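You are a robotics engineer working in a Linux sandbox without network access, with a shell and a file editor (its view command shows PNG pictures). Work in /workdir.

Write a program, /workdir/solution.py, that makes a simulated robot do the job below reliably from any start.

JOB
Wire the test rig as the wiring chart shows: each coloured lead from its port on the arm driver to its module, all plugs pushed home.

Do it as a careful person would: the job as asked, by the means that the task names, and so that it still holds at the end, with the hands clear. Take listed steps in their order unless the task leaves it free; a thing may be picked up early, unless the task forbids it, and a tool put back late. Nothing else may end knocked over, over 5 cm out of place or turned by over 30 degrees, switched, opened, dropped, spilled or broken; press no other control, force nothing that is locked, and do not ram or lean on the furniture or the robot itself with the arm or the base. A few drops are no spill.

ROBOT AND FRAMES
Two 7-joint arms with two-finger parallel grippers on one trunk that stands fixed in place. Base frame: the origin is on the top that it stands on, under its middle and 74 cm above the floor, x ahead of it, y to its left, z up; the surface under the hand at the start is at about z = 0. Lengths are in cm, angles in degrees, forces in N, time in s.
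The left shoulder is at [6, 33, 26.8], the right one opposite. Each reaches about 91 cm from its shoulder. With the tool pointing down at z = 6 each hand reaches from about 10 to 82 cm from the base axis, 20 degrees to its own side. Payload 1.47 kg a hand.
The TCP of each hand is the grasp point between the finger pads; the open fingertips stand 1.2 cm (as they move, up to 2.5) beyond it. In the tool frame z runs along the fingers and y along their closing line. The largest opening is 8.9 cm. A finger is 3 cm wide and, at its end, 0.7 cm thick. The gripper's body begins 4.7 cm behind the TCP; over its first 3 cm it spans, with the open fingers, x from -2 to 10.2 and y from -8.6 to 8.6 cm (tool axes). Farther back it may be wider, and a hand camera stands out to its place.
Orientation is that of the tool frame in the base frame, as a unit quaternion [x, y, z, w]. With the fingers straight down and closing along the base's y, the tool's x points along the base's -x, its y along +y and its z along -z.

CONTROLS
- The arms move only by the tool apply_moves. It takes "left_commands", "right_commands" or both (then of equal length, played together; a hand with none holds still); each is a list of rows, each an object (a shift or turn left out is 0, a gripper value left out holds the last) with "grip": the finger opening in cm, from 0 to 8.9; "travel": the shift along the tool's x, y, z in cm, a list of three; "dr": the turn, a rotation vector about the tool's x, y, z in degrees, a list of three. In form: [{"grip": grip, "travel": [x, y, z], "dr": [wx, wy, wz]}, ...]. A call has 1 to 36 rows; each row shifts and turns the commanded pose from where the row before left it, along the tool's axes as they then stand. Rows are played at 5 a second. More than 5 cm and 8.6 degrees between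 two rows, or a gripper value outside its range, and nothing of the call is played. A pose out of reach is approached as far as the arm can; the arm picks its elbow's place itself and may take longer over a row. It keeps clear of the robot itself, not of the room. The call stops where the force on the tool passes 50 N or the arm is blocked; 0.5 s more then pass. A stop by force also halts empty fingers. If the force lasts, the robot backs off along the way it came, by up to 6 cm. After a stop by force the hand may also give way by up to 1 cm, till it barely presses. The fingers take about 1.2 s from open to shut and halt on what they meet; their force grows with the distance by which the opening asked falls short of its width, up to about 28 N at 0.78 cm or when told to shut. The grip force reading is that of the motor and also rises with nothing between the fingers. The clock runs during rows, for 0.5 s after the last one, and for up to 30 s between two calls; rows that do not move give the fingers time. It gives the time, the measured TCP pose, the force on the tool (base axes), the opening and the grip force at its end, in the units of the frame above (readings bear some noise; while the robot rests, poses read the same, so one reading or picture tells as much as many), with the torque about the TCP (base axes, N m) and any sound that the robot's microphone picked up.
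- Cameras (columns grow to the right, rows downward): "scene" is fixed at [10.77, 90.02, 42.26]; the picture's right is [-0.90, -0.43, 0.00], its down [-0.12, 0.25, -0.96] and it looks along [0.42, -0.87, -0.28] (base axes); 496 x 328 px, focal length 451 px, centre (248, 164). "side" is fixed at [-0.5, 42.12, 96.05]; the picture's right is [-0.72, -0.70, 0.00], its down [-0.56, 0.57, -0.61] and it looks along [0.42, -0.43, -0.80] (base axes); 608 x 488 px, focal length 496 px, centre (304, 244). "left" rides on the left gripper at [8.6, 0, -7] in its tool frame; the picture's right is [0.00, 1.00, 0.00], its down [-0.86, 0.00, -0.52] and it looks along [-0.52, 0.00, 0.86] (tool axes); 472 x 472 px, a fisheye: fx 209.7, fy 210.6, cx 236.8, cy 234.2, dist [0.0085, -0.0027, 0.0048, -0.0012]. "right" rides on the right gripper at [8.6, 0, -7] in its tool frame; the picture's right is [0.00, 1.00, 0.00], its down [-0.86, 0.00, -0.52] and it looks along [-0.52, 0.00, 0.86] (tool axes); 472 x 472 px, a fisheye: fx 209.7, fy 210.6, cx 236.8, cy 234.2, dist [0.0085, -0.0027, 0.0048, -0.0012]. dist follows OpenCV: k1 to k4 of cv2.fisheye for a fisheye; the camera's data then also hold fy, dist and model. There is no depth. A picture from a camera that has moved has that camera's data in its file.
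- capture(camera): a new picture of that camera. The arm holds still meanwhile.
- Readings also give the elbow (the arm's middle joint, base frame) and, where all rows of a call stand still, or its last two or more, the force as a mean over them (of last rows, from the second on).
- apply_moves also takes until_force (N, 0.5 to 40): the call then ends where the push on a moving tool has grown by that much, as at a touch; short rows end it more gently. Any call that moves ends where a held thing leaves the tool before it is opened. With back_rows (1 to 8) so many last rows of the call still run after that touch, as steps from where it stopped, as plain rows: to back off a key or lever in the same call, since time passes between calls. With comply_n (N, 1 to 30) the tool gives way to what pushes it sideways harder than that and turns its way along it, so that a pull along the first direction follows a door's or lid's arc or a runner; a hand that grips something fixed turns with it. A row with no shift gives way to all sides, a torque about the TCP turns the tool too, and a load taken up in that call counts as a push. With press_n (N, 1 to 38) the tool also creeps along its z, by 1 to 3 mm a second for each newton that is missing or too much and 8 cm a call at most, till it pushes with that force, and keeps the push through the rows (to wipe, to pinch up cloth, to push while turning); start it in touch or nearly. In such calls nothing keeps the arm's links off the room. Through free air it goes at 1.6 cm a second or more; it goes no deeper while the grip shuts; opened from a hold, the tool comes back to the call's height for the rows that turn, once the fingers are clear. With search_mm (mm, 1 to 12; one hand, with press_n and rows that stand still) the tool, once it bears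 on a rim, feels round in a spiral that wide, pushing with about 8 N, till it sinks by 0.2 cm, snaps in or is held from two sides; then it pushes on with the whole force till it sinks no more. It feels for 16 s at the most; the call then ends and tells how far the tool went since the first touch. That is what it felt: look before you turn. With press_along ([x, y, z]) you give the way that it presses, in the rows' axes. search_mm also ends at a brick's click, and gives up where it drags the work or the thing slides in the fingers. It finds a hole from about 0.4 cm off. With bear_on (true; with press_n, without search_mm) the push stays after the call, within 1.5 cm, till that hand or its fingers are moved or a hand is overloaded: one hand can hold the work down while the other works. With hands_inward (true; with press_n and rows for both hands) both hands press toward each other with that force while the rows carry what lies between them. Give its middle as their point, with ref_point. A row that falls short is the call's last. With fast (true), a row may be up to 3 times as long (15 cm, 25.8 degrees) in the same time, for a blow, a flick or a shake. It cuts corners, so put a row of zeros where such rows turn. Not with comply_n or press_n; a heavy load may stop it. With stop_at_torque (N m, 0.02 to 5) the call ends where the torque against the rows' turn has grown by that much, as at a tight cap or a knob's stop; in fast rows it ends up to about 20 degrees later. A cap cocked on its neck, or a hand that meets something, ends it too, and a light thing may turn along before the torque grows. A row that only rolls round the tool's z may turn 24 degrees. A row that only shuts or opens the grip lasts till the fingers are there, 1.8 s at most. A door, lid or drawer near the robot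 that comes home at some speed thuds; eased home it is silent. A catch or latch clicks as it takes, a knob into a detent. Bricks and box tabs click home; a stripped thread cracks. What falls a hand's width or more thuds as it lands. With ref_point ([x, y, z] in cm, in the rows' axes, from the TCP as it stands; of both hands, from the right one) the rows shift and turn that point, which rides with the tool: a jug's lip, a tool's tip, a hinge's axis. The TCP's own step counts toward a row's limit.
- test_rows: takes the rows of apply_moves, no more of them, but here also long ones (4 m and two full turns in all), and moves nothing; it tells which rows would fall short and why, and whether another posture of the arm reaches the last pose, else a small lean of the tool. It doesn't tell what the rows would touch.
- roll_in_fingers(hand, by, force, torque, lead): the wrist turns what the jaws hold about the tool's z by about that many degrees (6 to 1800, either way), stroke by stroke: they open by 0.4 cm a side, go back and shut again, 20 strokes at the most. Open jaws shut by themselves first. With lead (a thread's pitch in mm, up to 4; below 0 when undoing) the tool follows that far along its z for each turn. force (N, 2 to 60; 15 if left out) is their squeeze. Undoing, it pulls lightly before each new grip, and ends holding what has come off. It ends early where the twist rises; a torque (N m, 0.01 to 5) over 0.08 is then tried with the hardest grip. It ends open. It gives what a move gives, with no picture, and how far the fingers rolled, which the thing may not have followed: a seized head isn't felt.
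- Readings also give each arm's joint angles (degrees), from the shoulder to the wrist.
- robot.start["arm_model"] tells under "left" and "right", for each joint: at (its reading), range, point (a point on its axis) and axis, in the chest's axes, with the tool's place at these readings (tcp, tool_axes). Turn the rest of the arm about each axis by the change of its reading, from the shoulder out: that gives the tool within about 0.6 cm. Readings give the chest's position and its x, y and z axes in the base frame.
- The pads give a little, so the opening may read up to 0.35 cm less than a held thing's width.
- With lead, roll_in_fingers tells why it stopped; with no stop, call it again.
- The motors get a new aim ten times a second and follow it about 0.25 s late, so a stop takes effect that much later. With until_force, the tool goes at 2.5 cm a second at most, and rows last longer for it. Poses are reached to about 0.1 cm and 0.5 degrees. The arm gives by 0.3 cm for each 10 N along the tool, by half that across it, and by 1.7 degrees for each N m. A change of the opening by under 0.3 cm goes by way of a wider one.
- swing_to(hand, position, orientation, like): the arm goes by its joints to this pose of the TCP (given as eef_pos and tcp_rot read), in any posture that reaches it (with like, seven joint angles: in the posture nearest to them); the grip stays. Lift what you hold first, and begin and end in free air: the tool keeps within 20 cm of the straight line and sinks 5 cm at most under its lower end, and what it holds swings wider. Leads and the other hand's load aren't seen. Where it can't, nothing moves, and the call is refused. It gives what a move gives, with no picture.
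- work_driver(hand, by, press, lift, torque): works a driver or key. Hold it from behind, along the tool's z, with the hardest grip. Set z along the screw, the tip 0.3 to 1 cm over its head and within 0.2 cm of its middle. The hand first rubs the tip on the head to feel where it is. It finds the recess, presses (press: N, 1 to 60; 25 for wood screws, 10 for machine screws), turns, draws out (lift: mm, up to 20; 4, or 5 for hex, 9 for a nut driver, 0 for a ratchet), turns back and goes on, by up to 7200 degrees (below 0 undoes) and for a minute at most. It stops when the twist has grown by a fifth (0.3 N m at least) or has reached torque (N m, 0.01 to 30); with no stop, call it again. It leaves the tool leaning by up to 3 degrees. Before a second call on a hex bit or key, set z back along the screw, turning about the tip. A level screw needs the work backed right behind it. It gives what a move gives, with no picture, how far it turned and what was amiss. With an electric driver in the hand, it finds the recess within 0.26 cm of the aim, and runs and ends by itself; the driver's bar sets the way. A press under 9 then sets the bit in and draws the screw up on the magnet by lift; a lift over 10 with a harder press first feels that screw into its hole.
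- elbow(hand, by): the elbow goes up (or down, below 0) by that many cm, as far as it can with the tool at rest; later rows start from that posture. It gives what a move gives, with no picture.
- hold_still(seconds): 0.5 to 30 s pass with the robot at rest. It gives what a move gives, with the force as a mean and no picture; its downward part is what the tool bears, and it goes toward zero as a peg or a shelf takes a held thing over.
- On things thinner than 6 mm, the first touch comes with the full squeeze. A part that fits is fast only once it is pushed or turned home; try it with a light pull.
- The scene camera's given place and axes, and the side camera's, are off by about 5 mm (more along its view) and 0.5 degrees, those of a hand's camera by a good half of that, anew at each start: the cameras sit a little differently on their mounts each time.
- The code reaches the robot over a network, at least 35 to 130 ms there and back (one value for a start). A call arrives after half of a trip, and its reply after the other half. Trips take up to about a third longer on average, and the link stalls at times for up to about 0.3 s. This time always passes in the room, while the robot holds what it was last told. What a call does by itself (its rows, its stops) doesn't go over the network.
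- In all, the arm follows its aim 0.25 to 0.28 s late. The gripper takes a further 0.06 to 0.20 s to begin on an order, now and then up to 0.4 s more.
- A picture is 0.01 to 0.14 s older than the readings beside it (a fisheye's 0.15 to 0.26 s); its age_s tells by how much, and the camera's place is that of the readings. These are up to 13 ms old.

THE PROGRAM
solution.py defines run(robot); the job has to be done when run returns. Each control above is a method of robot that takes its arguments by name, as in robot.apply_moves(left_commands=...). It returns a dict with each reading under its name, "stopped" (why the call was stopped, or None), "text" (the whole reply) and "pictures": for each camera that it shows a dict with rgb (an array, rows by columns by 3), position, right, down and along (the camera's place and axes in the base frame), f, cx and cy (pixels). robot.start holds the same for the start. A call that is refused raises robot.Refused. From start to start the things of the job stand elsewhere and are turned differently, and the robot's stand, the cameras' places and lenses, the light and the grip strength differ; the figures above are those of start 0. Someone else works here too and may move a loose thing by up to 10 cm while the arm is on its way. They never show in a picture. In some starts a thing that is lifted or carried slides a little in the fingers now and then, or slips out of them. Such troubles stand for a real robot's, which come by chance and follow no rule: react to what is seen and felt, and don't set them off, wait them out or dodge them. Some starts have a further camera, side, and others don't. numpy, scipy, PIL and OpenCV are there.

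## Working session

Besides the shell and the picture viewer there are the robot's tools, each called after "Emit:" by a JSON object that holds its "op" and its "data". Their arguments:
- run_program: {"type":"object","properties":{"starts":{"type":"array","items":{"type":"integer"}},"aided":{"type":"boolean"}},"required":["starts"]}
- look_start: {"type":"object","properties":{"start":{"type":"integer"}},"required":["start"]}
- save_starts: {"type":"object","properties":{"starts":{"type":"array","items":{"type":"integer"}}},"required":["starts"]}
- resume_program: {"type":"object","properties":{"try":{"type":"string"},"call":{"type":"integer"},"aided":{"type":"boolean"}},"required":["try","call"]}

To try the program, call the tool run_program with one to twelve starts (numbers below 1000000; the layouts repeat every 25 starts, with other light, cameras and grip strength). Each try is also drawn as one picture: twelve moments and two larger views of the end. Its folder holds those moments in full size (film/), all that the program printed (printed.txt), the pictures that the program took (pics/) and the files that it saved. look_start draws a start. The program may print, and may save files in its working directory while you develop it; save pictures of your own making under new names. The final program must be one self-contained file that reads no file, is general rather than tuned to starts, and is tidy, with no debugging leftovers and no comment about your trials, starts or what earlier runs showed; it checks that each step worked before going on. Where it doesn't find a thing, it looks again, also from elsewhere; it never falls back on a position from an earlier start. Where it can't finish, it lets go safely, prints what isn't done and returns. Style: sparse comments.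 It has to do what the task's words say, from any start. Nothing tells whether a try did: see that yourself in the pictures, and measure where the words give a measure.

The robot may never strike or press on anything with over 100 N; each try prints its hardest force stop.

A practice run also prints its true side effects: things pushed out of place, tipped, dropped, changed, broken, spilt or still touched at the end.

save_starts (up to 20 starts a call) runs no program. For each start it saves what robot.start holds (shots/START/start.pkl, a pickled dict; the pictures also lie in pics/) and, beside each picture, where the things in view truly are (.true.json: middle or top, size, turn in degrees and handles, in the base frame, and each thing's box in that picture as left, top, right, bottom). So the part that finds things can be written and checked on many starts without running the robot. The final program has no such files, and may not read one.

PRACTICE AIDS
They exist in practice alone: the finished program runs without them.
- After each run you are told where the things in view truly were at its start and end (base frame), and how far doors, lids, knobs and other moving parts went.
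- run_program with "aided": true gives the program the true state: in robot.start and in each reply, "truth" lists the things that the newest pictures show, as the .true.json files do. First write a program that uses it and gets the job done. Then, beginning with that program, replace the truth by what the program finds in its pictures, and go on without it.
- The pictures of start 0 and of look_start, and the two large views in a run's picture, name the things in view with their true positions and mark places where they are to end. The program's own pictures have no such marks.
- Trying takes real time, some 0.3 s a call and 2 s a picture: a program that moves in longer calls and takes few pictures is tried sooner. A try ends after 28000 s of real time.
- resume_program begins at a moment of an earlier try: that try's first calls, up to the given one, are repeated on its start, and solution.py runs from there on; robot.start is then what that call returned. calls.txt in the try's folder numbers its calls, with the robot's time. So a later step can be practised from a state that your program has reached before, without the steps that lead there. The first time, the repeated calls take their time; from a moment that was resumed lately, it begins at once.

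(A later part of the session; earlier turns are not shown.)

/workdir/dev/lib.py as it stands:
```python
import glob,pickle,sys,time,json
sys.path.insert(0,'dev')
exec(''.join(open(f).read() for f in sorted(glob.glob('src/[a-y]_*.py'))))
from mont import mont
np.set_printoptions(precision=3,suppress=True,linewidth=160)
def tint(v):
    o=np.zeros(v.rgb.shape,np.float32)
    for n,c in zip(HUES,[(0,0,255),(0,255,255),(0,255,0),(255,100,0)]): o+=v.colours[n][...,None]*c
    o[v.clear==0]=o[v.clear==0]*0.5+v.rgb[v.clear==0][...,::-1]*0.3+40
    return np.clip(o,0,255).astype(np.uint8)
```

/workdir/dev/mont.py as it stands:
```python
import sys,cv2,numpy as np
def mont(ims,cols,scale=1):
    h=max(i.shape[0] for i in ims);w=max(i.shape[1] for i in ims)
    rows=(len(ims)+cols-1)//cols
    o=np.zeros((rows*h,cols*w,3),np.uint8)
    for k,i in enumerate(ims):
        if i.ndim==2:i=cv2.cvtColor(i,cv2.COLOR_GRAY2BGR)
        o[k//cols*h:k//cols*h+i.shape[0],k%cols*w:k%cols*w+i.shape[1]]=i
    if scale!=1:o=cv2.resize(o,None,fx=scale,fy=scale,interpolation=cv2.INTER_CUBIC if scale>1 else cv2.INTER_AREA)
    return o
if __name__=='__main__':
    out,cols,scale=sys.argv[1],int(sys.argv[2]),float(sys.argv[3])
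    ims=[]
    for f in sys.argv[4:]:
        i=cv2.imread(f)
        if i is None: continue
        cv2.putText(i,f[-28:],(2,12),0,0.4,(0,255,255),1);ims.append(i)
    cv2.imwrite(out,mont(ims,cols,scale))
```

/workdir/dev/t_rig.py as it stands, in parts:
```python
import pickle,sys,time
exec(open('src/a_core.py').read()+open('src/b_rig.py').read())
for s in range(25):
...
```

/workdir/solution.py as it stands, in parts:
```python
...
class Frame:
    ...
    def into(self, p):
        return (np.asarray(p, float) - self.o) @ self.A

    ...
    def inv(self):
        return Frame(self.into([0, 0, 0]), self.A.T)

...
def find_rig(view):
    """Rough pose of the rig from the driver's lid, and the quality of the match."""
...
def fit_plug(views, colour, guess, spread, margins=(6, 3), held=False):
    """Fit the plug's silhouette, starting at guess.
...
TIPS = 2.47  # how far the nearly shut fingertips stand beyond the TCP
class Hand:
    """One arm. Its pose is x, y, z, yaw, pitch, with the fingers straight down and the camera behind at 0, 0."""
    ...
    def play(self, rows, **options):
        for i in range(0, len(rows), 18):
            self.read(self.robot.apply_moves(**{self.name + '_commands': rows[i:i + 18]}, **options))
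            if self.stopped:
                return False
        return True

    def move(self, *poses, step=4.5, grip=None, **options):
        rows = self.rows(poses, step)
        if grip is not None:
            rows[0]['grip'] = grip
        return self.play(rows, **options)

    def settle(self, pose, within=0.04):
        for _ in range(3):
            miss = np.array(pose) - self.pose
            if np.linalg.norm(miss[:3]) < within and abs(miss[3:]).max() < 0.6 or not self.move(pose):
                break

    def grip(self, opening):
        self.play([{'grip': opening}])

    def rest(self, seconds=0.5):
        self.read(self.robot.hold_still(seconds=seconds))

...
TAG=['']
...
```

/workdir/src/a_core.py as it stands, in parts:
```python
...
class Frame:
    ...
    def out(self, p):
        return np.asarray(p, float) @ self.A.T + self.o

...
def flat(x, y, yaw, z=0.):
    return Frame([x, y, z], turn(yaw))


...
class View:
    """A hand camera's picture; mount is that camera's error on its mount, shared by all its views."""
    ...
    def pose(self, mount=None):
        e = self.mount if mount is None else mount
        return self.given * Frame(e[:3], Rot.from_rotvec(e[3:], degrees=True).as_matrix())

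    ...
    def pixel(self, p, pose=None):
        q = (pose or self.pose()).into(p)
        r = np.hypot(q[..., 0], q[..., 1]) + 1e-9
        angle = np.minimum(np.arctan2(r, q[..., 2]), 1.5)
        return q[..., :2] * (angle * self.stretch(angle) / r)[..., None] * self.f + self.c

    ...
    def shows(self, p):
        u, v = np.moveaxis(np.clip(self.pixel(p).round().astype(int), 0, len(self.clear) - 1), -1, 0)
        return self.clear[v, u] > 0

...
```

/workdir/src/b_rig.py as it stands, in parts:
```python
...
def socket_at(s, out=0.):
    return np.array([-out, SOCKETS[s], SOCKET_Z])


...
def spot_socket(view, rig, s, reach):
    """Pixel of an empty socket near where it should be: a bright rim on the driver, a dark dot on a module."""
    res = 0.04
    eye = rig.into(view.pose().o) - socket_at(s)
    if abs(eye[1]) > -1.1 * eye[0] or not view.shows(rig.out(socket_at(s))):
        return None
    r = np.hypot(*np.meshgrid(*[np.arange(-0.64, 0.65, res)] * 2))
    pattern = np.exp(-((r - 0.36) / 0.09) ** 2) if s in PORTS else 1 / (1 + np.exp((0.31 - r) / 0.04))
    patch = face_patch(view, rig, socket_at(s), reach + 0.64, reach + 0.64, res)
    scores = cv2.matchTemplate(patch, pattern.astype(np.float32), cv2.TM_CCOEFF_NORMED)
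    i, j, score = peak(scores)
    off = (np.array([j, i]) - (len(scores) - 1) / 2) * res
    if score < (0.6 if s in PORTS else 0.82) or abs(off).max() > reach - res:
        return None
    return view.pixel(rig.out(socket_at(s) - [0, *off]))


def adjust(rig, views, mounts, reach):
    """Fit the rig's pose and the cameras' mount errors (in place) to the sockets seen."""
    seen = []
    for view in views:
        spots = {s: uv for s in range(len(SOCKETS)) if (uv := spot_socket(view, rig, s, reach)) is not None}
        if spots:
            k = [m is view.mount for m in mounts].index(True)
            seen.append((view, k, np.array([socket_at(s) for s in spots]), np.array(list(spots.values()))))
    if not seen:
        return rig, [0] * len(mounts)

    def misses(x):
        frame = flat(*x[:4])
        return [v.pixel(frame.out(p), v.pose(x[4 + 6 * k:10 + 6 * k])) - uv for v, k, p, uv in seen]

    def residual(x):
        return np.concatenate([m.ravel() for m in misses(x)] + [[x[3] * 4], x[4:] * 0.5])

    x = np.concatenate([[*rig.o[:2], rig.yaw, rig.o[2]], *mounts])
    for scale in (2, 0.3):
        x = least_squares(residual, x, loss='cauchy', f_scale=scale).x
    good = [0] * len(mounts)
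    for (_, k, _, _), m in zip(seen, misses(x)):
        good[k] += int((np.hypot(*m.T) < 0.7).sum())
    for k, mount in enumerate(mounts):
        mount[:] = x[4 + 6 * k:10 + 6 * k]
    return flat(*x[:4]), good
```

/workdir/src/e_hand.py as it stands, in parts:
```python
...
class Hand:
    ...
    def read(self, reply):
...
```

```bash
cd /workdir; grep -vE '^    [rygb]' runs/006_start11/printed.txt | cut -c1-220 | head -62; python3 - <<'E'
exec(open('dev/lib.py').read())
D=pickle.load(open('runs/006_start11/log.pkl','rb'))
S=[l for l in D['log'] if l['tag']=='survey']
cv2.imwrite('v/a.png',mont([l['pic']['rgb'][:330,:,::-1] for l in S[2::4]],3,1.3))
E
```

```text
[42.22  6.88  0.  ] 0.0 0.7632275819778442
rig [42.47  6.91 -0.04] -0.0771255795295743 [17, 12] [ 0.22  0.14 -0.33 -0.03 -0.06  0.05] [-0.03 -0.06 -0.25  0.01 -0.18 -0.16]
{'stopped': None, 'text': 'right hand would fall short: row 1, 2, 3, 4, 5, 6, 7, 8, 9, 10, 11, 12, 13, 14, 15, 16, 17, 18, 19, 20, 21, 22, 23, 24, 25 (row 1: the arm would meet the other arm; short by 0.8 cm and 7.0 degr
survey 15.769320487976074 8.353263139724731
pre blue [35.79 17.81  0.8 ] -5.937432256835869 [np.float64(0.9286030722689579)]
down [33.85 18.    2.95 -6.07  0.11] None
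  inhand [ 1.98 -0.05 -2.16] -0.0 0.0 [0.93] 1.61
carry True None [ 0.6 -0.5  0.4]
  inhand [ 1.93 -0.07 -2.13] -0.0 0.5 [0.94] 1.61
  inhand [ 1.95 -0.07 -2.16] -0.0 -0.0 [0.94] 1.61
aligned [ 0.02 -0.03 -0.    0.08  0.11] [-0.1 -0.1 -1.1]
pushed [0.   0.   0.05] [-11.7   3.6   4.8] heard: snap 
  inhand [ 1.94 -0.04 -2.13] -0.0 0.3 [0.94] 1.61
open [ 0.02  0.01  0.05  0.19 -0.34] [-0.21  0.05 -0.04]
survey 17.180403470993042 7.104826927185059
pre blue [35.11 10.45  0.79] -13.71243087897448 [np.float64(0.9268877731761173)]
down [ 33.16  10.89   2.94 -14.01  -0.1 ] None
  inhand [ 2.05 -0.02 -2.23] -0.0 -0.0 [0.93] 1.58
carry True None [ 0.1 -0.4 -0.7]
  inhand [ 2.12 -0.03 -2.35] -0.0 -0.2 [0.96] 1.58
  inhand [ 2.01 -0.03 -2.23] -0.0 0.0 [0.95] 1.58
aligned [ 0.02  0.08 -0.05 -0.04 -0.34] [ 0.2 -0.5  0.4]
pushed [0.05 0.05 0.02] [-10.9   6.8   4.9] heard: snap 
  inhand [ 2.29 -0.03 -2.37] -0.0 2.4 [0.94] 1.58
open [ 0.08  0.03  0.03  0.08 -0.34] [-0.13  0.22 -0.14]
survey 16.954277753829956 9.780397176742554
pre yellow [39.92  6.41  0.83] 9.903820765215064 [np.float64(0.9068592056565042)]
down [37.96  6.08  3.01  9.87 -0.09] None
  inhand [ 2.02 -0.04 -2.19] -0.0 0.0 [0.92] 1.61
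carry True None [-0.1 -0.9 -0.2]
  inhand [ 2.01 -0.05 -2.23] -0.0 -0.8 [0.94] 1.61
  inhand [ 1.99 -0.05 -2.19] -0.0 -0.0 [0.94] 1.61
aligned [ 0.    0.03  0.02 -0.15  0.34] [-1.2  0.5 -1.1]
pushed [-0.02  0.03  0.05] [-1.9  0.5  2.4] heard: snap stopped in row 10 (left hand): the force on the tool changed
  inhand [ 2.01 -0.04 -2.2 ] -0.0 -0.6 [0.93] 1.61
open [-0.01  0.05  0.05 -0.27 -0.34] [-0.15  0.29 -0.09]
survey 16.244844675064087 6.661132097244263
pre yellow [41.32 -0.93  0.77] -4.3771894737285235 []
down [36.86 -0.25  3.89 -2.86 -1.61] stopped in row 3 (right hand): the force on the tool changed by as much as was asked; the commanded pose now lies on the row's line, as far along as the tool got
  inhand [ 1.96  0.   -3.44] 0.0 -0.0 [0.13] 0.0
carry True None [ 0.2 -0.1 -0.1]
  inhand [ 17.02  -0.   -21.69] 0.0 -47.2 [0.] 0.0
  inhand [-0.04  0.19 -3.44] 0.0 -0.0 [0.] 0.0
aligned [-0.2   0.09 -0.05  0.08 -0.11] [-15.7   4.2   0.8]
pushed [-1.46  0.02  0.01] [-2.4 -0.4  0.8]  stopped in row 5 (right hand): the force on the tool changed
  inhand [  8.77   0.5  -17.87] 0.0 -53.4 [0.] 0.0
open [-1.52 -0.07  0.01 -0.38  0.34] [-1.35 -0.46  0.02]
survey 16.81743550300598 6.543682813644409
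pre red [39.66 -8.26  0.93] 8.492919032505096 [np.float64(0.9545713840330711)]
down [37.74 -8.5   2.9   8.38  0.23] None
  inhand [ 1.86 -0.02 -1.98] -0.0 0.0 [0.94] 1.61
carry True None [-0.2  0.1  0.6]
  inhand [ 1.94 -0.01 -2.08] -0.0 -1.9 [0.96] 1.61
  inhand [ 1.88 -0.01 -1.98] -0.0 0.0 [0.95] 1.61
aligned [-0.06 -0.05 -0.07  0.42  0.46] [-0.2  0.2 -0.1]
pushed [-0.94  0.09  0.11] [-2.3 -0.1  3.2]  stopped in row 8 (right hand): the force on the tool changed
  inhand [ 1.92 -0.02 -2.04] -0.0 -1.3 [0.95] 1.61
open [-0.94  0.07  0.11  0.31 -0.  ] [-0.16  0.05  0.27]
survey 16.9305419921875 6.601844072341919
pre red [ 40.33 -15.61   0.9 ] -41.02269604351963 [np.float64(0.9550665189609195)]
down [ 38.84 -14.3    3.47 -40.75   0.07] stopped in row 3 (right hand): the force on the tool changed by as much as was asked; the commanded pose now lies on the row's line, as far along as the tool got
  inhand [ 2.   -0.1  -2.59] -0.0 -0.0 [0.94] 1.58
```

View /workdir/v/a.png

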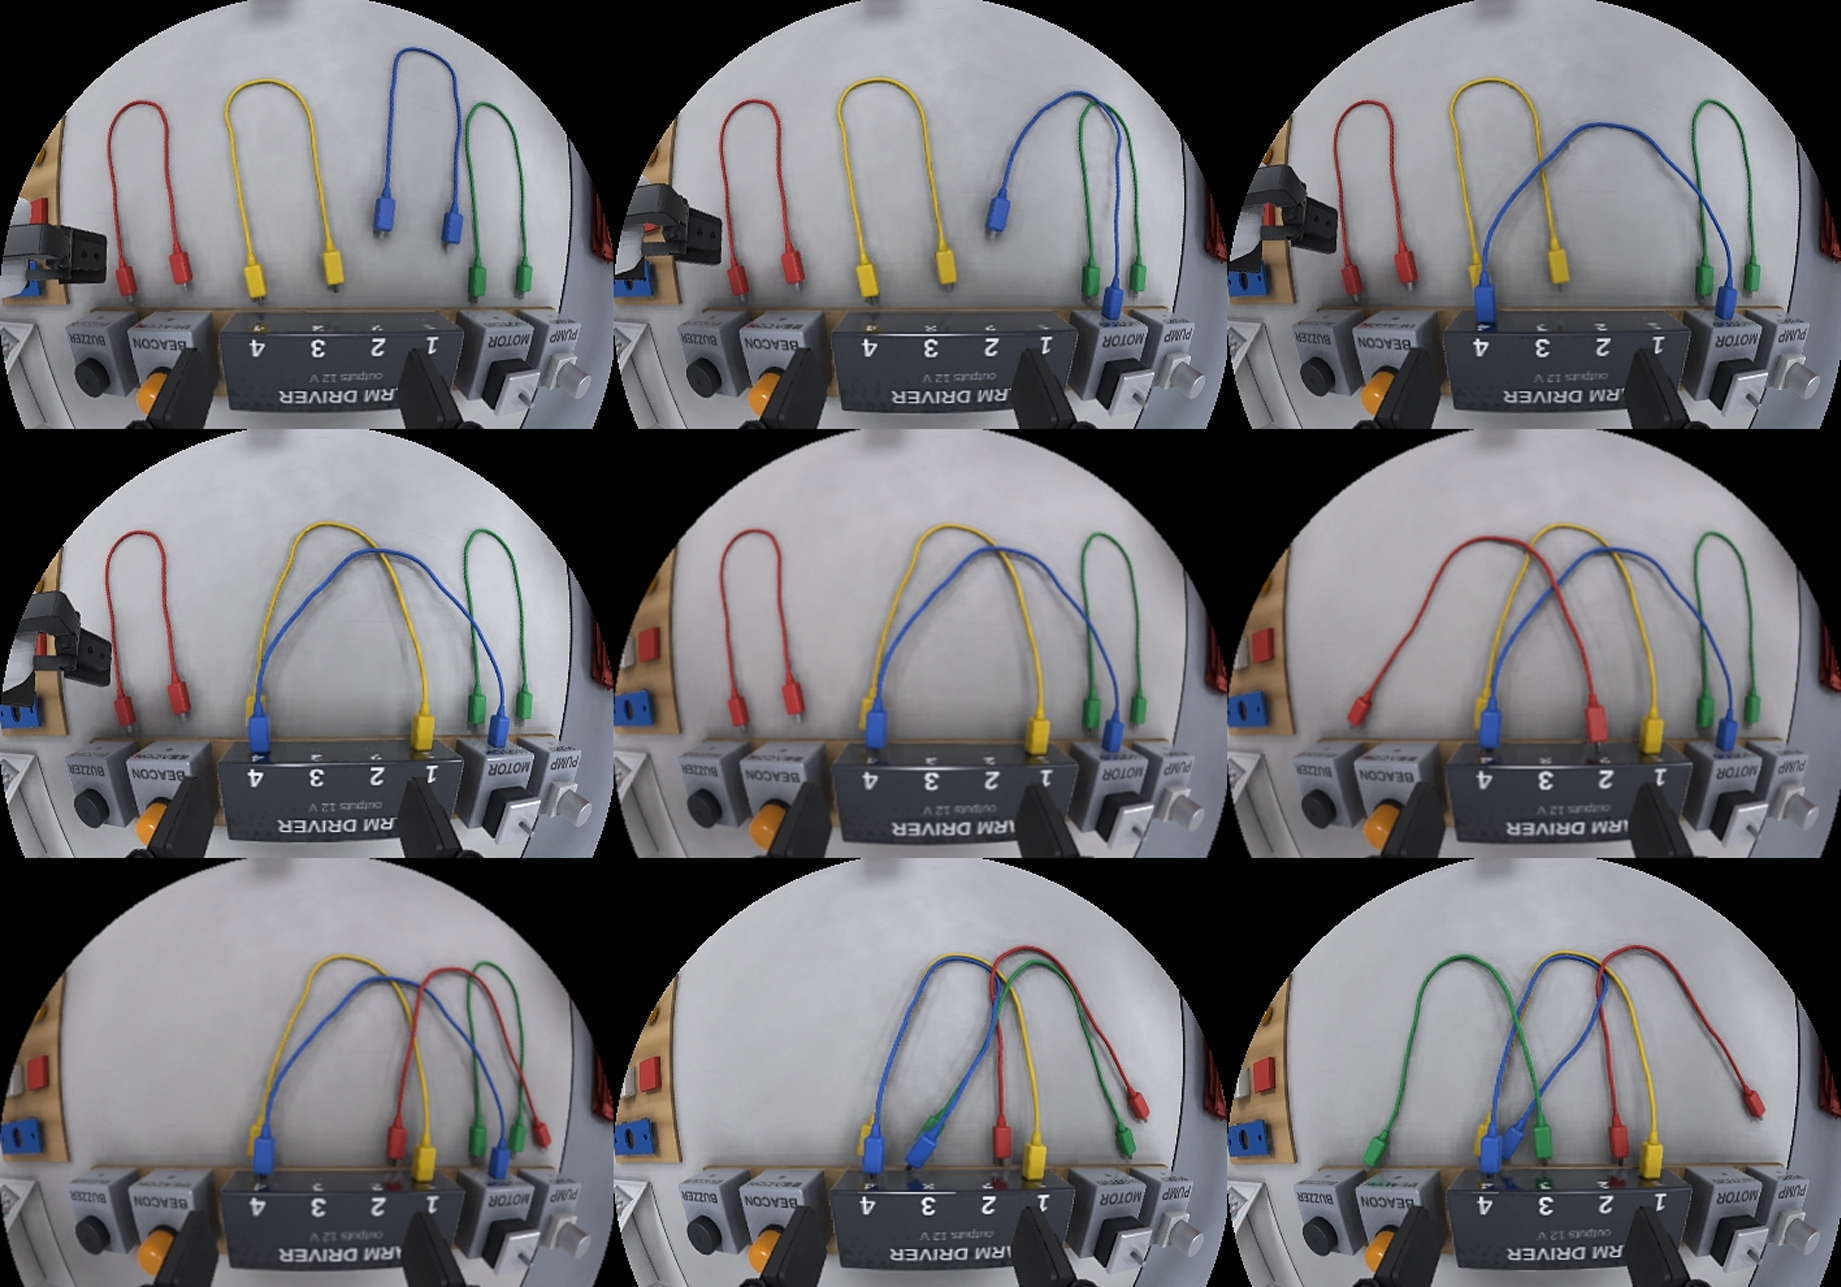

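```bash
cd /workdir; python3 - <<'E'
s=open('src/b_rig.py').read()
s=s.replace("frame = flat(*x[:4])","frame = flat(*x[:3])").replace("v.pose(x[4 + 6 * k:10 + 6 * k])","v.pose(x[3 + 6 * k:9 + 6 * k])")
s=s.replace("[[x[3] * 4], x[4:] * 0.5]","[x[3:] * 0.4]").replace("[*rig.o[:2], rig.yaw, rig.o[2]]","[*rig.o[:2], rig.yaw]").replace("x[4 + 6 * k:10 + 6 * k]","x[3 + 6 * k:9 + 6 * k]").replace("flat(*x[:4])","flat(*x[:3])")
s=s.replace("abs(eye[1]) > -1.1 * eye[0]","abs(eye[1]) > -1.3 * eye[0]")
open('src/b_rig.py','w').write(s)
E
cat > /tmp/t.py <<'E'
exec(open('dev/lib.py').read())
for run in ('006_start11','006_start2'):
    D=pickle.load(open(f'runs/{run}/log.pkl','rb'))
    M={'left':np.zeros(6),'right':np.zeros(6)}
    V=[View(l['pic'],M[l['hand']],l['width']) for l in D['log'] if l['tag']=='cal']
    rig=Frame(*D['rig']);rig.o[2]=0
    for reach in (1.4,0.6,0.3):
        rig,g=adjust(rig,V,list(M.values()),reach)
    print(rig.o,rig.yaw,M,g)
    for v in V:
        print([ (s,(uv-v.pixel(rig.out(socket_at(s)))).round(2).tolist()) for s in range(8) if (uv:=spot_socket(v,rig,s,0.3)) is not None],[s for s in range(8) if v.shows(rig.out(socket_at(s)))])
E
python3 /tmp/t.py; grep -o "'text': 'right hand would.*" runs/006_start11/printed.txt | cut -c1-900
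```

```text
[42.465  6.913  0.   ] -0.07246625756844109 {'left': array([ 0.226,  0.164, -0.363, -0.035, -0.085,  0.06 ]), 'right': array([-0.016, -0.034, -0.287,  0.   , -0.204, -0.108])} [18, 16]
[(0, [0.15, -0.05]), (1, [0.15, -0.11]), (2, [-0.14, 0.04]), (3, [-0.12, -0.06])] [0, 1, 2, 3, 4, 5, 6]
[(1, [-0.16, -0.05]), (2, [-0.08, 0.09]), (4, [0.01, 0.05]), (5, [0.05, -0.02]), (6, [0.06, 0.12])] [1, 2, 4, 5, 6]
[(1, [-0.08, 0.06]), (2, [0.0, 0.12]), (4, [-0.06, 0.18]), (5, [-0.01, -0.1]), (6, [-0.04, 0.09])] [1, 2, 4, 5, 6]
[(4, [0.19, 0.01]), (5, [0.09, -0.11]), (6, [-0.15, -0.17]), (7, [0.15, -0.02])] [2, 3, 4, 5, 6, 7]
[(4, [0.0, -0.12]), (5, [0.0, 0.09]), (6, [0.02, 0.05]), (7, [0.03, -0.06])] [1, 2, 3, 4, 5, 6, 7]
[(4, [0.02, -0.15]), (5, [-0.03, 0.09]), (6, [0.01, 0.04]), (7, [0.03, -0.07])] [1, 2, 3, 4, 5, 6, 7]
[(4, [-0.01, -0.15]), (5, [-0.01, 0.1]), (6, [-0.04, 0.03]), (7, [-0.01, -0.08])] [1, 2, 3, 4, 5, 6, 7]
[(4, [0.01, -0.08]), (5, [0.02, 0.15]), (6, [-0.02, 0.11]), (7, [-0.01, 0.0])] [1, 2, 3, 4, 5, 6, 7]
[42.494  7.083  0.   ] 0.035380628912334414 {'left': array([-0.115,  0.361,  0.095, -0.316, -0.12 , -0.189]), 'right': array([ 0.233,  0.024, -0.426, -0.189,  0.129, -0.146])} [16, 18]
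[(0, [0.25, -0.23]), (1, [-0.03, -0.3]), (2, [-0.12, -0.04]), (3, [-0.07, -0.18])] [0, 1, 2, 3, 4, 5, 6]
[(1, [0.11, -0.03]), (4, [0.19, 0.23]), (5, [0.09, 0.25])] [1, 2, 4, 5]
[(1, [-0.09, 0.18]), (2, [-0.09, 0.2]), (4, [-0.5, 0.26]), (5, [-0.57, 0.29]), (6, [-0.36, 0.04])] [1, 2, 4, 5, 6]
[(4, [0.17, -0.33]), (5, [0.26, -0.14]), (6, [0.21, -0.14]), (7, [-0.13, -0.02])] [2, 3, 4, 5, 6, 7]
[(4, [-0.05, -0.17]), (5, [0.05, -0.04]), (6, [-0.06, -0.04]), (7, [0.04, -0.07])] [1, 2, 3, 4, 5, 6, 7]
[(1, [-0.09, 0.03]), (2, [0.09, 0.06]), (3, [0.09, 0.06]), (5, [0.17, 0.09]), (6, [0.09, -0.01])] [1, 2, 3, 5, 6]
[(1, [-0.26, 0.08]), (2, [-0.03, 0.4]), (3, [-0.09, 0.21]), (5, [-0.09, 0.03]), (6, [0.02, 0.01])] [1, 2, 3, 5, 6]
[(0, [-0.08, -0.25]), (1, [0.01, -0.34]), (2, [0.06, -0.11]), (3, [0.06, 0.06])] [0, 1, 2, 3, 4, 5, 6]
'text': 'right hand would fall short: row 1, 2, 3, 4, 5, 6, 7, 8, 9, 10, 11, 12, 13, 14, 15, 16, 17, 18, 19, 20, 21, 22, 23, 24, 25 (row 1: the arm would meet the other arm; short by 0.8 cm and 7.0 degrees; another posture of the arm reaches the last pose)', 'right hand would fall short': 'row 1, 2, 3, 4, 5, 6, 7, 8, 9, 10, 11, 12, 13, 14, 15, 16, 17, 18, 19, 20, 21, 22, 23, 24, 25 (row 1: the arm would meet the other arm; short by 0.8 cm and 7.0 degrees; another posture of the arm reaches the last pose)', 'truth': [{'name': 'yellow lead', 'centre': [27.6, 0.7, 0.3], 'corners': [[20.5, 1.7, 0.2], [20.9, -3.1, 0.2], [37.4, -1.3, 0.8], [36.2, 5.8, 0.8]], 'top_z': 0.8}, {'name': 'yellow plug', 'centre': [38.5, 6.2, 0.8], 'size': [1.6, 1.6, 5.0], 'yaw': -80.0, 'tilt': 90, 'foot_top_z': [0.0, 1.6]}, {'name': 'yellow plug', 'centre': [39.7, -0.9, 0.8], 'size': [1.6, 1.6, 5.0], 'yaw': -80.0, 't
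```

```bash
cd /workdir; python3 - <<'E'
exec(open('dev/lib.py').read())
D=pickle.load(open(f'runs/006_start11/log.pkl','rb'))
for l in D['log'][:16]: print(l['tag'],l['hand'],l['pose'])
E
ls runs/006_start11/film; python3 dev/mont.py v/a.png 3 1 $(ls runs/006_start11/film/* | head -6)
```

```text
rough left [38.11 12.   27.03  0.    0.  ]
cal left [36.2   26.76   9.03  -0.118 15.06 ]
cal left [35.16  14.94   9.94  30.129  0.081]
cal left [ 35.23    2.93   10.06  -30.128  -0.362]
cal left [ 36.35  -12.42    9.12   -1.247  14.366]
cal right [ 35.7   -14.61   11.75    0.337  12.627]
cal right [ 35.7   -14.61   11.75    0.337  12.627]
cal right [ 35.7   -14.61   11.75    0.337  12.627]
cal right [ 35.7   -14.61   11.75    0.337  12.627]
survey left [ 41.55   26.71   15.95   -0.589 -15.174]
survey left [ 28.44   16.01   15.83   -0.118 -15.06 ]
survey left [ 41.43    3.78   16.08    0.015 -14.947]
survey left [ 35.74   -6.04   15.01    3.011 -14.718]
pre left [ 35.82   -7.15   16.3     2.495 -14.05 ]
held0 left [33.85  18.05   2.96  -6.074  0.114]
held1 left [38.03  22.5    6.05   0.001 -0.344]
00_0s.png
01_24s.png
02_41s.png
03_68s.png
04_90s.png
05_112s.png
06_147s.png
07_174s.png
08_229s.png
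09_288s.png
10_347s.png
11_424s.png
```

View /workdir/v/a.png

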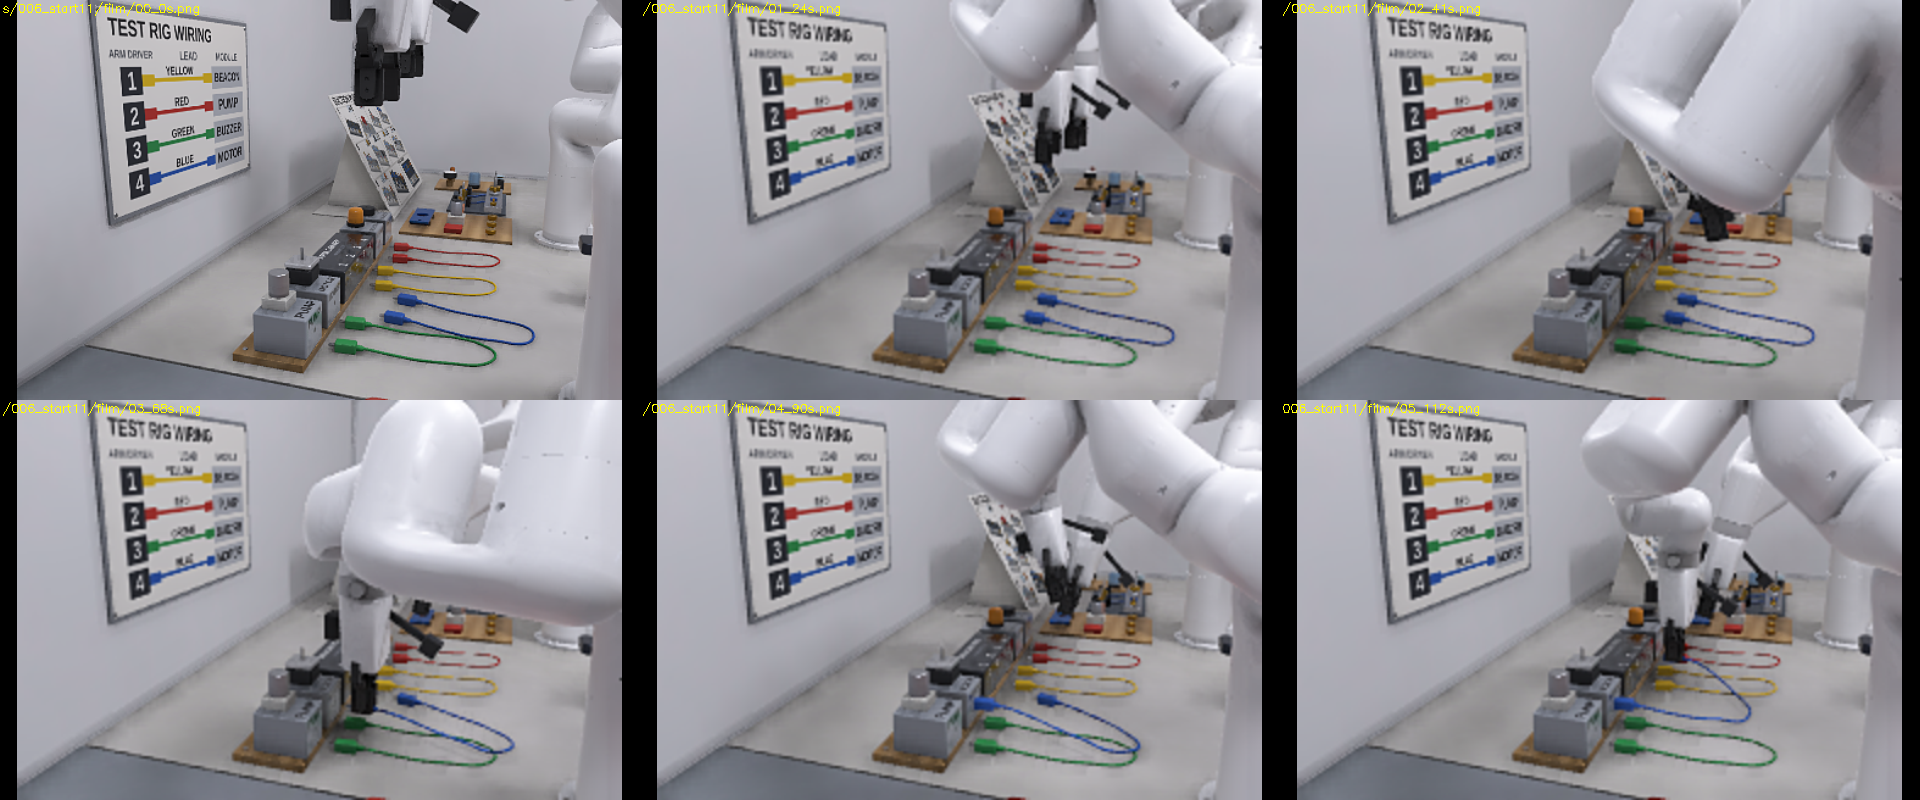

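```bash
cd /workdir; cat > dev/hook.py <<'E'

import pickle,time,sys
np.set_printoptions(precision=2,suppress=True,linewidth=200)
LOG=[];TAG=[''];T0=time.time()
def look(self):
    self.rest()
    r=self.robot.capture(camera=self.name)
    LOG.append(dict(pic=r['pictures'][self.name],hand=self.name,width=self.width,pose=self.pose,frame=(self.frame.o,self.frame.A),tag=TAG[0] or sys._getframe(1).f_code.co_name,truth=r.get('truth'),mount=self.mount.copy(),clock=r['clock']))
    return View(r['pictures'][self.name],self.mount,self.width)
Hand.look=look
_read=Hand.read
def read(self,reply):
    _read(self,reply);self.reply=reply
    ex=[l for l in reply['text'].splitlines() if not l.startswith(('left_','right_','clock','chest','left joints','right joints','stops so far')) and l.strip()]
    if ex: print('      #',reply['clock'],self.name,[e[:170] for e in ex],self.pose,np.round(reply[self.name+'_joint angles']))
Hand.read=read
E
cat > dev/exp2.py <<'E'

def run(robot):
    H={n:Hand(robot,n) for n in('left','right')}
    L,R=H.values()
    def J(h,t=''): print(t,h.name,h.pose,np.round(h.reply[h.name+'_joint angles']),h.reply[h.name+'_elbow'],h.reply[h.name+" joints allow a turn about the tool's z of"] if h.name+" joints allow a turn about the tool's z of" in h.reply else '')
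    def park(h): h.move([*h.pose[:2],max(h.pose[2],25),h.yaw,0],[28,h.side*50,30,0,0],grip=8.9);J(h,'park')
    def at(x,y,z,yaw=0,pitch=0): return [*rig.out([x,y,z]),rig.yaw+yaw,pitch]
    J(L);J(R)
    park(R)
    L.move([38,12,27,0,0]);J(L);rig,sc=find_rig(L.look());print(rig.o,rig.yaw,sc)
    V=[];h=L
    for p in [(-6,20,9,0,15),(-7,8,10,30,0),(-7,-4,10,-30,0),(-6,-20,9,0,15)]:
        h.move(at(p[0],p[1],p[2],p[3],p[4]));J(h);V.append(h.look())
    for reach in (1.4,0.6,0.3):
        rig,g=adjust(rig,V,[L.mount],reach)
    print('rig',rig.o,rig.yaw,g,L.mount)
    park(L)
    L.read(robot.elbow(hand='left',by=30));J(L,'elbow')
    L.move(at(-8,10,20));J(L)
    L.read(robot.elbow(hand='left',by=30));J(L,'elbow')
    for p in [(-6,-25,9,0,0),(-6,25,9,0,0),(-20,25,9,0,0),(-20,25,9,60,0),(-20,25,9,-60,0),(-20,0,9,-90,0),(-20,0,9,90,0),(-8,10,16,0,0)]:
        L.move(at(*p));J(L,p)
    colour='blue';P=flat(34.3,18.0,-6,0.8)*flat(1.6,0,0)
    g=P.out([-1.95,0,0])
    h.move([*g[:2],8,P.yaw,0],grip=3.2)
    v=h.look();P,ov=fit_plug([v],colour,P,(0.3,0.3,0,5,0,0));g=P.out([-1.95,0,0])
    h.move([*g[:2],4.5,P.yaw,0]);h.settle([*g[:2],4.5,P.yaw,0],0.08)
    h.move([*g[:2],TIPS+0.5,P.yaw,0],step=0.5,until_force=5)
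    h.grip(0);v=h.look()
    def inhand(v,G,sp):
        Q,ov=fit_plug([v],colour,h.frame*G,sp,held=True);G=h.frame.inv()*Q;print('  inhand',G.o,'%.1f %.1f'%(G.yaw,G.pitch),np.array(ov),h.width);return G
    G=Frame([1.95,0,0.8-h.pose[2]]);G=inhand(v,G,(0.3,0.1,0,0,0,0));inhand(v,G,(0.3,0.1,0.3,0,5,0))
    s=2
    def hp(out,dy=0,dz=0):
        F=rig*Frame(socket_at(s,out)+[0,dy,dz])*G.inv();return [*F.o,F.yaw,F.pitch]
    def where(): return rig.into((h.frame*G).o)-socket_at(s)
    h.move([*h.pose[:2],9,h.yaw,0],hp(3,0,2),hp(2.5),step=2.5)
    v=h.look();uv=spot_socket(v,rig,s,0.4);print('spot',uv,v.pixel(rig.out(socket_at(s))))
    for dy,dz,search in [(0,0,0),(0.12,0,0),(0,0.12,0),(0,-0.12,0),(-0.2,0,0),(0,0.2,0),(0,-0.2,0),(0.3,0,1),(0,-0.3,1),(-0.2,0.3,1),(0,0,2)]:
        print('TRY',dy,dz,search)
        h.move(hp(1.4,dy,dz));h.settle(hp(1.4,dy,dz),0.03);print(' aligned',where())
        if search==1:
            h.play([{'grip':0}]*5,press_n=15,search_mm=5,press_along=[-1,0,0])
        elif search==2:
            h.play([{'grip':0}]*8,press_n=15,press_along=[-1,0,0])
        else:
            h.move(hp(-0.7,dy,dz),step=0.2,until_force=14)
        print(' pushed',where(),h.force)
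        v=h.look();inhand(v,G,(0.3,0.1,0.3,0,5,0))
        F=[]
        if dy==0 and dz==0:
            for i in range(12):
                h.play([{'travel':[0.2,0,0]}]);F.append((round(where()[0],2),h.force[0]))
            print(np.array(F).T)
        h.move(hp(2.5),step=0.5)
    pickle.dump(dict(log=LOG,rig=(rig.o,rig.A),mount={n:h.mount for n,h in H.items()}),open('log.pkl','wb'))
E
cat src/[a-y]_*.py dev/hook.py dev/exp2.py > solution.py; python3 -c "import solution"
```

```text
(no output)
```

Emit:
{"op": "run_program", "data": {"starts": [11]}}

```text
start 11: the program crashed; ended at 7 s after 4 calls; force stops 0; side effects: none; picture: runs/007_start11/film.png
truly, at the start (base frame, cm): yellow lead middle [27.6, 0.7, 0.3]; yellow plug middle [38.5, 6.2, 0.8], turned -80.0 degrees; yellow plug middle [39.7, -0.9, 0.8], turned -80.0 degrees; red lead middle [27.3, -13.8, 0.3]; red plug middle [38.3, -8.4, 0.8], turned -81.0 degrees; red plug middle [39.3, -15.6, 0.8], turned -81.0 degrees; green lead middle [27.5, 24.3, 0.3]; green plug middle [38.9, 28.9, 0.8], turned -85.0 degrees; green plug middle [39.5, 21.7, 0.8], turned -85.0 degrees; blue lead middle [22.3, 15.7, 0.3]; blue plug middle [34.3, 18.0, 0.8], turned -96.0 degrees; blue plug middle [33.5, 10.9, 0.8], turned -96.0 degrees; folded red t-shirt middle [24.0, 53.8, 3.1], turned -89.0 degrees; rubber pad middle [30.0, -30.8, 1.4], turned -90.0 degrees; folded red t-shirt middle [24.3, 54.2, 1.0], turned -91.0 degrees; clamp plate middle [38.0, -37.0, 2.3], turned -90.0 degrees
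truly, at the end (base frame, cm): yellow lead middle [27.6, 0.7, 0.3]; yellow plug middle [38.5, 6.2, 0.8], turned -80.0 degrees; yellow plug middle [39.7, -0.9, 0.8], turned -80.0 degrees; red lead middle [27.3, -13.8, 0.3]; red plug middle [38.3, -8.4, 0.8], turned -81.0 degrees; red plug middle [39.3, -15.6, 0.8], turned -81.0 degrees; green lead middle [27.5, 24.3, 0.3]; green plug middle [38.9, 28.9, 0.8], turned -85.0 degrees; green plug middle [39.5, 21.7, 0.8], turned -85.0 degrees; blue lead middle [22.3, 15.7, 0.3]; blue plug middle [34.3, 18.0, 0.8], turned -96.0 degrees; blue plug middle [33.5, 10.9, 0.8], turned -96.0 degrees; relay middle [30.0, -44.0, 2.4], turned -90.0 degrees; vacuum pump middle [30.0, -37.8, 3.8], turned -90.0 degrees; thumb nut middle [21.7, -43.2, 1.5], turned -90.0 degrees; pump chassis middle [26.0, -62.0, 4.1], turned -90.0 degrees
 left [34.95 30.34 35.03  0.    0.  ] [  80.  -59.  -40.  126.  -34.  104. -133.] [5.26, 56.35, 45.56] 
 right [37.92 -9.8  37.22  0.    0.  ] [  47.  -16.   -9.  109.   -2.   86. -142.] [4.6, -35.59, 56.2] 
park right [ 27.9  -50.08  30.03   0.     0.  ] [  45.  -74.  -42.  134.  -43.  108. -165.] [-10.62, -54.58, 38.71] [360.0, -50.0]
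 left [38.07 12.09 27.03  0.    0.  ] [ 100.  -35.  -54.  127.  -29.   78. -121.] [12.42, 46.35, 52.4] [90.0, -320.0]
Traceback (most recent call last):
  File "solution.py", line 508, in run
    L.move([38,12,27,0,0]);J(L);rig,sc=find_rig(L.look());print(rig.o,rig.yaw,sc)
                                                ~~~~~~^^
  File "solution.py", line 490, in look
    LOG.append(dict(pic=r['pictures'][self.name],hand=self.name,width=self.width,pose=self.pose,frame=(self.frame.o,self.frame.A),tag=TAG[0] or sys._getframe(1).f_code.co_name,truth=r.get('truth'),mount=self.mount.copy(),clock=r['clock']))
                                                                                                                                                                                                                                   ~^^^^^^^^^
KeyError: 'clock'
```

```bash
cd /workdir; sed 's/the force on the tool changed by as much as was asked; the commanded pose now lies on the row.s line, as far along as the tool got/UF/' $(ls -d runs/* | tail -1)/printed.txt | cut -c1-330
```

```text
 left [34.95 30.34 35.03  0.    0.  ] [  80.  -59.  -40.  126.  -34.  104. -133.] [5.26, 56.35, 45.56] 
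 right [37.92 -9.8  37.22  0.    0.  ] [  47.  -16.   -9.  109.   -2.   86. -142.] [4.6, -35.59, 56.2] 
park right [ 27.9  -50.08  30.03   0.     0.  ] [  45.  -74.  -42.  134.  -43.  108. -165.] [-10.62, -54.58, 38.71] [360.0, -50.0]
 left [38.07 12.09 27.03  0.    0.  ] [ 100.  -35.  -54.  127.  -29.   78. -121.] [12.42, 46.35, 52.4] [90.0, -320.0]
Traceback (most recent call last):
  File "solution.py", line 508, in run
    L.move([38,12,27,0,0]);J(L);rig,sc=find_rig(L.look());print(rig.o,rig.yaw,sc)
                                                ~~~~~~^^
  File "solution.py", line 490, in look
    LOG.append(dict(pic=r['pictures'][self.name],hand=self.name,width=self.width,pose=self.pose,frame=(self.frame.o,self.frame.A),tag=TAG[0] or sys._getframe(1).f_code.co_name,truth=r.get('truth'),mount=self.mount.copy(),clock=r['clock']))
                                                                                                                                                                                                                                   ~^^^^^^^^^
KeyError: 'clock'
```

```bash
cd /workdir; sed -i "s/clock=r\['clock'\]/clock=self.reply['clock']/" dev/hook.py
python3 - <<'E'
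s=open('dev/exp2.py').read()
s=s.replace("""    park(L)
    L.read(robot.elbow(hand='left',by=30));J(L,'elbow')
    L.move(at(-8,10,20));J(L)
    L.read(robot.elbow(hand='left',by=30));J(L,'elbow')
""","""    park(L)
    for hh in (L,R):
        try:
            hh.read(robot.swing_to(hand=hh.name,position=[34,hh.side*40,30],orientation=[0,1,0,0],like=[0,-15,0,110,0,85,-170]));J(hh,'swing')
        except robot.Refused as e: print(e)
    L.move(at(-8,10,20));J(L)
""")
open('dev/exp2.py','w').write(s)
E
cat src/[a-y]_*.py dev/hook.py dev/exp2.py > solution.py; python3 -c "import solution"
```

```text
(no output)
```

Emit:
{"op": "run_program", "data": {"starts": [11], "aided": true}}

```text
start 11: the program ran to its end; ended at 179 s after 152 calls; force stops 0; side effects: rig blue lead a is still touched; picture: runs/008_start11/film.png
truly, at the start (base frame, cm): yellow lead middle [27.6, 0.7, 0.3]; yellow plug middle [38.5, 6.2, 0.8], turned -80.0 degrees; yellow plug middle [39.7, -0.9, 0.8], turned -80.0 degrees; red lead middle [27.3, -13.8, 0.3]; red plug middle [38.3, -8.4, 0.8], turned -81.0 degrees; red plug middle [39.3, -15.6, 0.8], turned -81.0 degrees; green lead middle [27.5, 24.3, 0.3]; green plug middle [38.9, 28.9, 0.8], turned -85.0 degrees; green plug middle [39.5, 21.7, 0.8], turned -85.0 degrees; blue lead middle [22.3, 15.7, 0.3]; blue plug middle [34.3, 18.0, 0.8], turned -96.0 degrees; blue plug middle [33.5, 10.9, 0.8], turned -96.0 degrees; folded red t-shirt middle [24.0, 53.8, 3.1], turned -89.0 degrees; rubber pad middle [30.0, -30.8, 1.4], turned -90.0 degrees; folded red t-shirt middle [24.3, 54.2, 1.0], turned -91.0 degrees; clamp plate middle [38.0, -37.0, 2.3], turned -90.0 degrees
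truly, at the end (base frame, cm): yellow lead middle [27.6, 0.7, 0.3]; yellow plug middle [38.5, 6.2, 0.8], turned -80.0 degrees; yellow plug middle [39.7, -0.9, 0.8], turned -80.0 degrees; red lead middle [27.3, -13.8, 0.3]; red plug middle [38.3, -8.4, 0.8], turned -81.0 degrees; red plug middle [39.3, -15.6, 0.8], turned -81.0 degrees; green lead middle [27.5, 24.3, 0.3]; green plug middle [38.9, 28.9, 0.8], turned -85.0 degrees; green plug middle [39.5, 21.7, 0.8], turned -85.0 degrees; blue lead middle [26.0, 13.5, 1.0]; blue plug middle [38.3, 13.9, 3.9], turned -90.0 degrees; blue plug middle [36.1, 8.8, 0.8], turned -92.0 degrees; vacuum pump middle [30.0, -37.8, 3.8], turned -90.0 degrees; relay middle [30.0, -44.0, 2.4], turned -90.0 degrees; clamp plate middle [38.0, -37.0, 2.3], turned -90.0 degrees; large parts board middle [29.5, -37.0, 1.0], turned -90.0 degrees
t hand): the force on the tool changed by as much as was asked; the commanded pose now lies on the row's line, as far along as the tool got"] [39.81 13.87  6.12  0.12 -0.34] [ 124.  -34.  -96.  142.  -50.   47. -114.]
 pushed [-0.74  0.04 -0.07] [-3.2  1.3  4.4]
  inhand [ 1.87 -0.05 -2.18] 0.0 2.1 [0.94] 1.61
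TRY 0.3 0 1
 aligned [-1.34  0.34  0.07]
      # 137.7 left ['the left tool went since the first touch: [0.75, 0.01, 0.12]', 'heard: snap', 'stopped in row 5 (left hand): it sank and bears again, or is held from two sides; the commanded pose is now the measured one'] [40.76 13.95  6.27 -0.27 -3.32] [ 125.  -37.  -98.  138.  -48.   50. -118.]
 pushed [ 0.1   0.05 -0.02] [-7.2  -0.45  1.57]
  inhand [ 1.85 -0.05 -2.16] 0.0 1.7 [0.94] 1.61
      # 140.8 left ['heard: pop'] [38.04 13.86  6.21 -0.23 -0.46] [ 120.  -34.  -92.  145.  -50.   46. -113.]
TRY 0 -0.3 1
 aligned [-1.41  0.03 -0.22]
      # 147.5 left ['the left tool went since the first touch: [0.9, 0.03, 0.26]', 'heard: snap', 'stopped in row 5 (left hand): it sank and bears again, or is held from two sides; the commanded pose is now the measured one'] [40.69 13.85  6.19 -0.43 -2.07] [ 127.  -36.  -99.  138.  -48.   51. -116.]
 pushed [ 0.08  0.04 -0.06] [-6.79  0.46  1.95]
  inhand [ 1.86 -0.07 -2.11] 0.0 3.2 [0.93] 1.61
      # 150.7 left ['heard: pop'] [38.06 13.88  6.2  -0.23 -0.12] [ 121.  -34.  -92.  145.  -50.   46. -113.]
TRY -0.2 0.3 1
 aligned [-1.39 -0.16  0.29]
      # 159.1 left ['the left tool went since the first touch: [1.0, 0.19, -0.14]', 'heard: snap', 'stopped in row 5 (left hand): it sank and bears again, or is held from two sides; the commanded pose is now the measured one'] [40.75 13.86  6.27  0.35 -3.09] [ 127.  -36.  -98.  138.  -48.   51. -116.]
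 pushed [ 0.1   0.04 -0.01] [-7.09  0.71  0.36]
  inhand [ 1.84 -0.03 -2.12] 0.0 2.3 [0.94] 1.61
      # 162.2 left ['heard: pop'] [38.03 13.87  6.18  0.   -0.11] [ 120.  -34.  -92.  145.  -50.   46. -113.]
TRY 0 0 2
 aligned [-1.48 -0.01  0.04]
      # 167.6 left ['heard: snap'] [40.68 13.87  6.21  0.   -1.26] [ 126.  -35.  -98.  139.  -49.   49. -116.]
 pushed [ 0.1   0.04 -0.01] [-8.89  2.66  4.42]
  inhand [ 1.85 -0.04 -2.15] 0.0 2.2 [0.94] 1.61
      # 175.3 left ['heard: pop'] [39.79 13.89  6.17 -0.   -0.23] [ 123.  -35.  -96.  142.  -50.   47. -114.]
[[  0.1    0.11   0.1    0.09   0.07   0.03  -0.13  -0.75  -0.84  -1.1   -1.28  -1.52]
 [-11.6   -6.9   -4.5   -0.6    4.7    7.9    7.9    0.1    0.     0.3    0.1    0.  ]]
```

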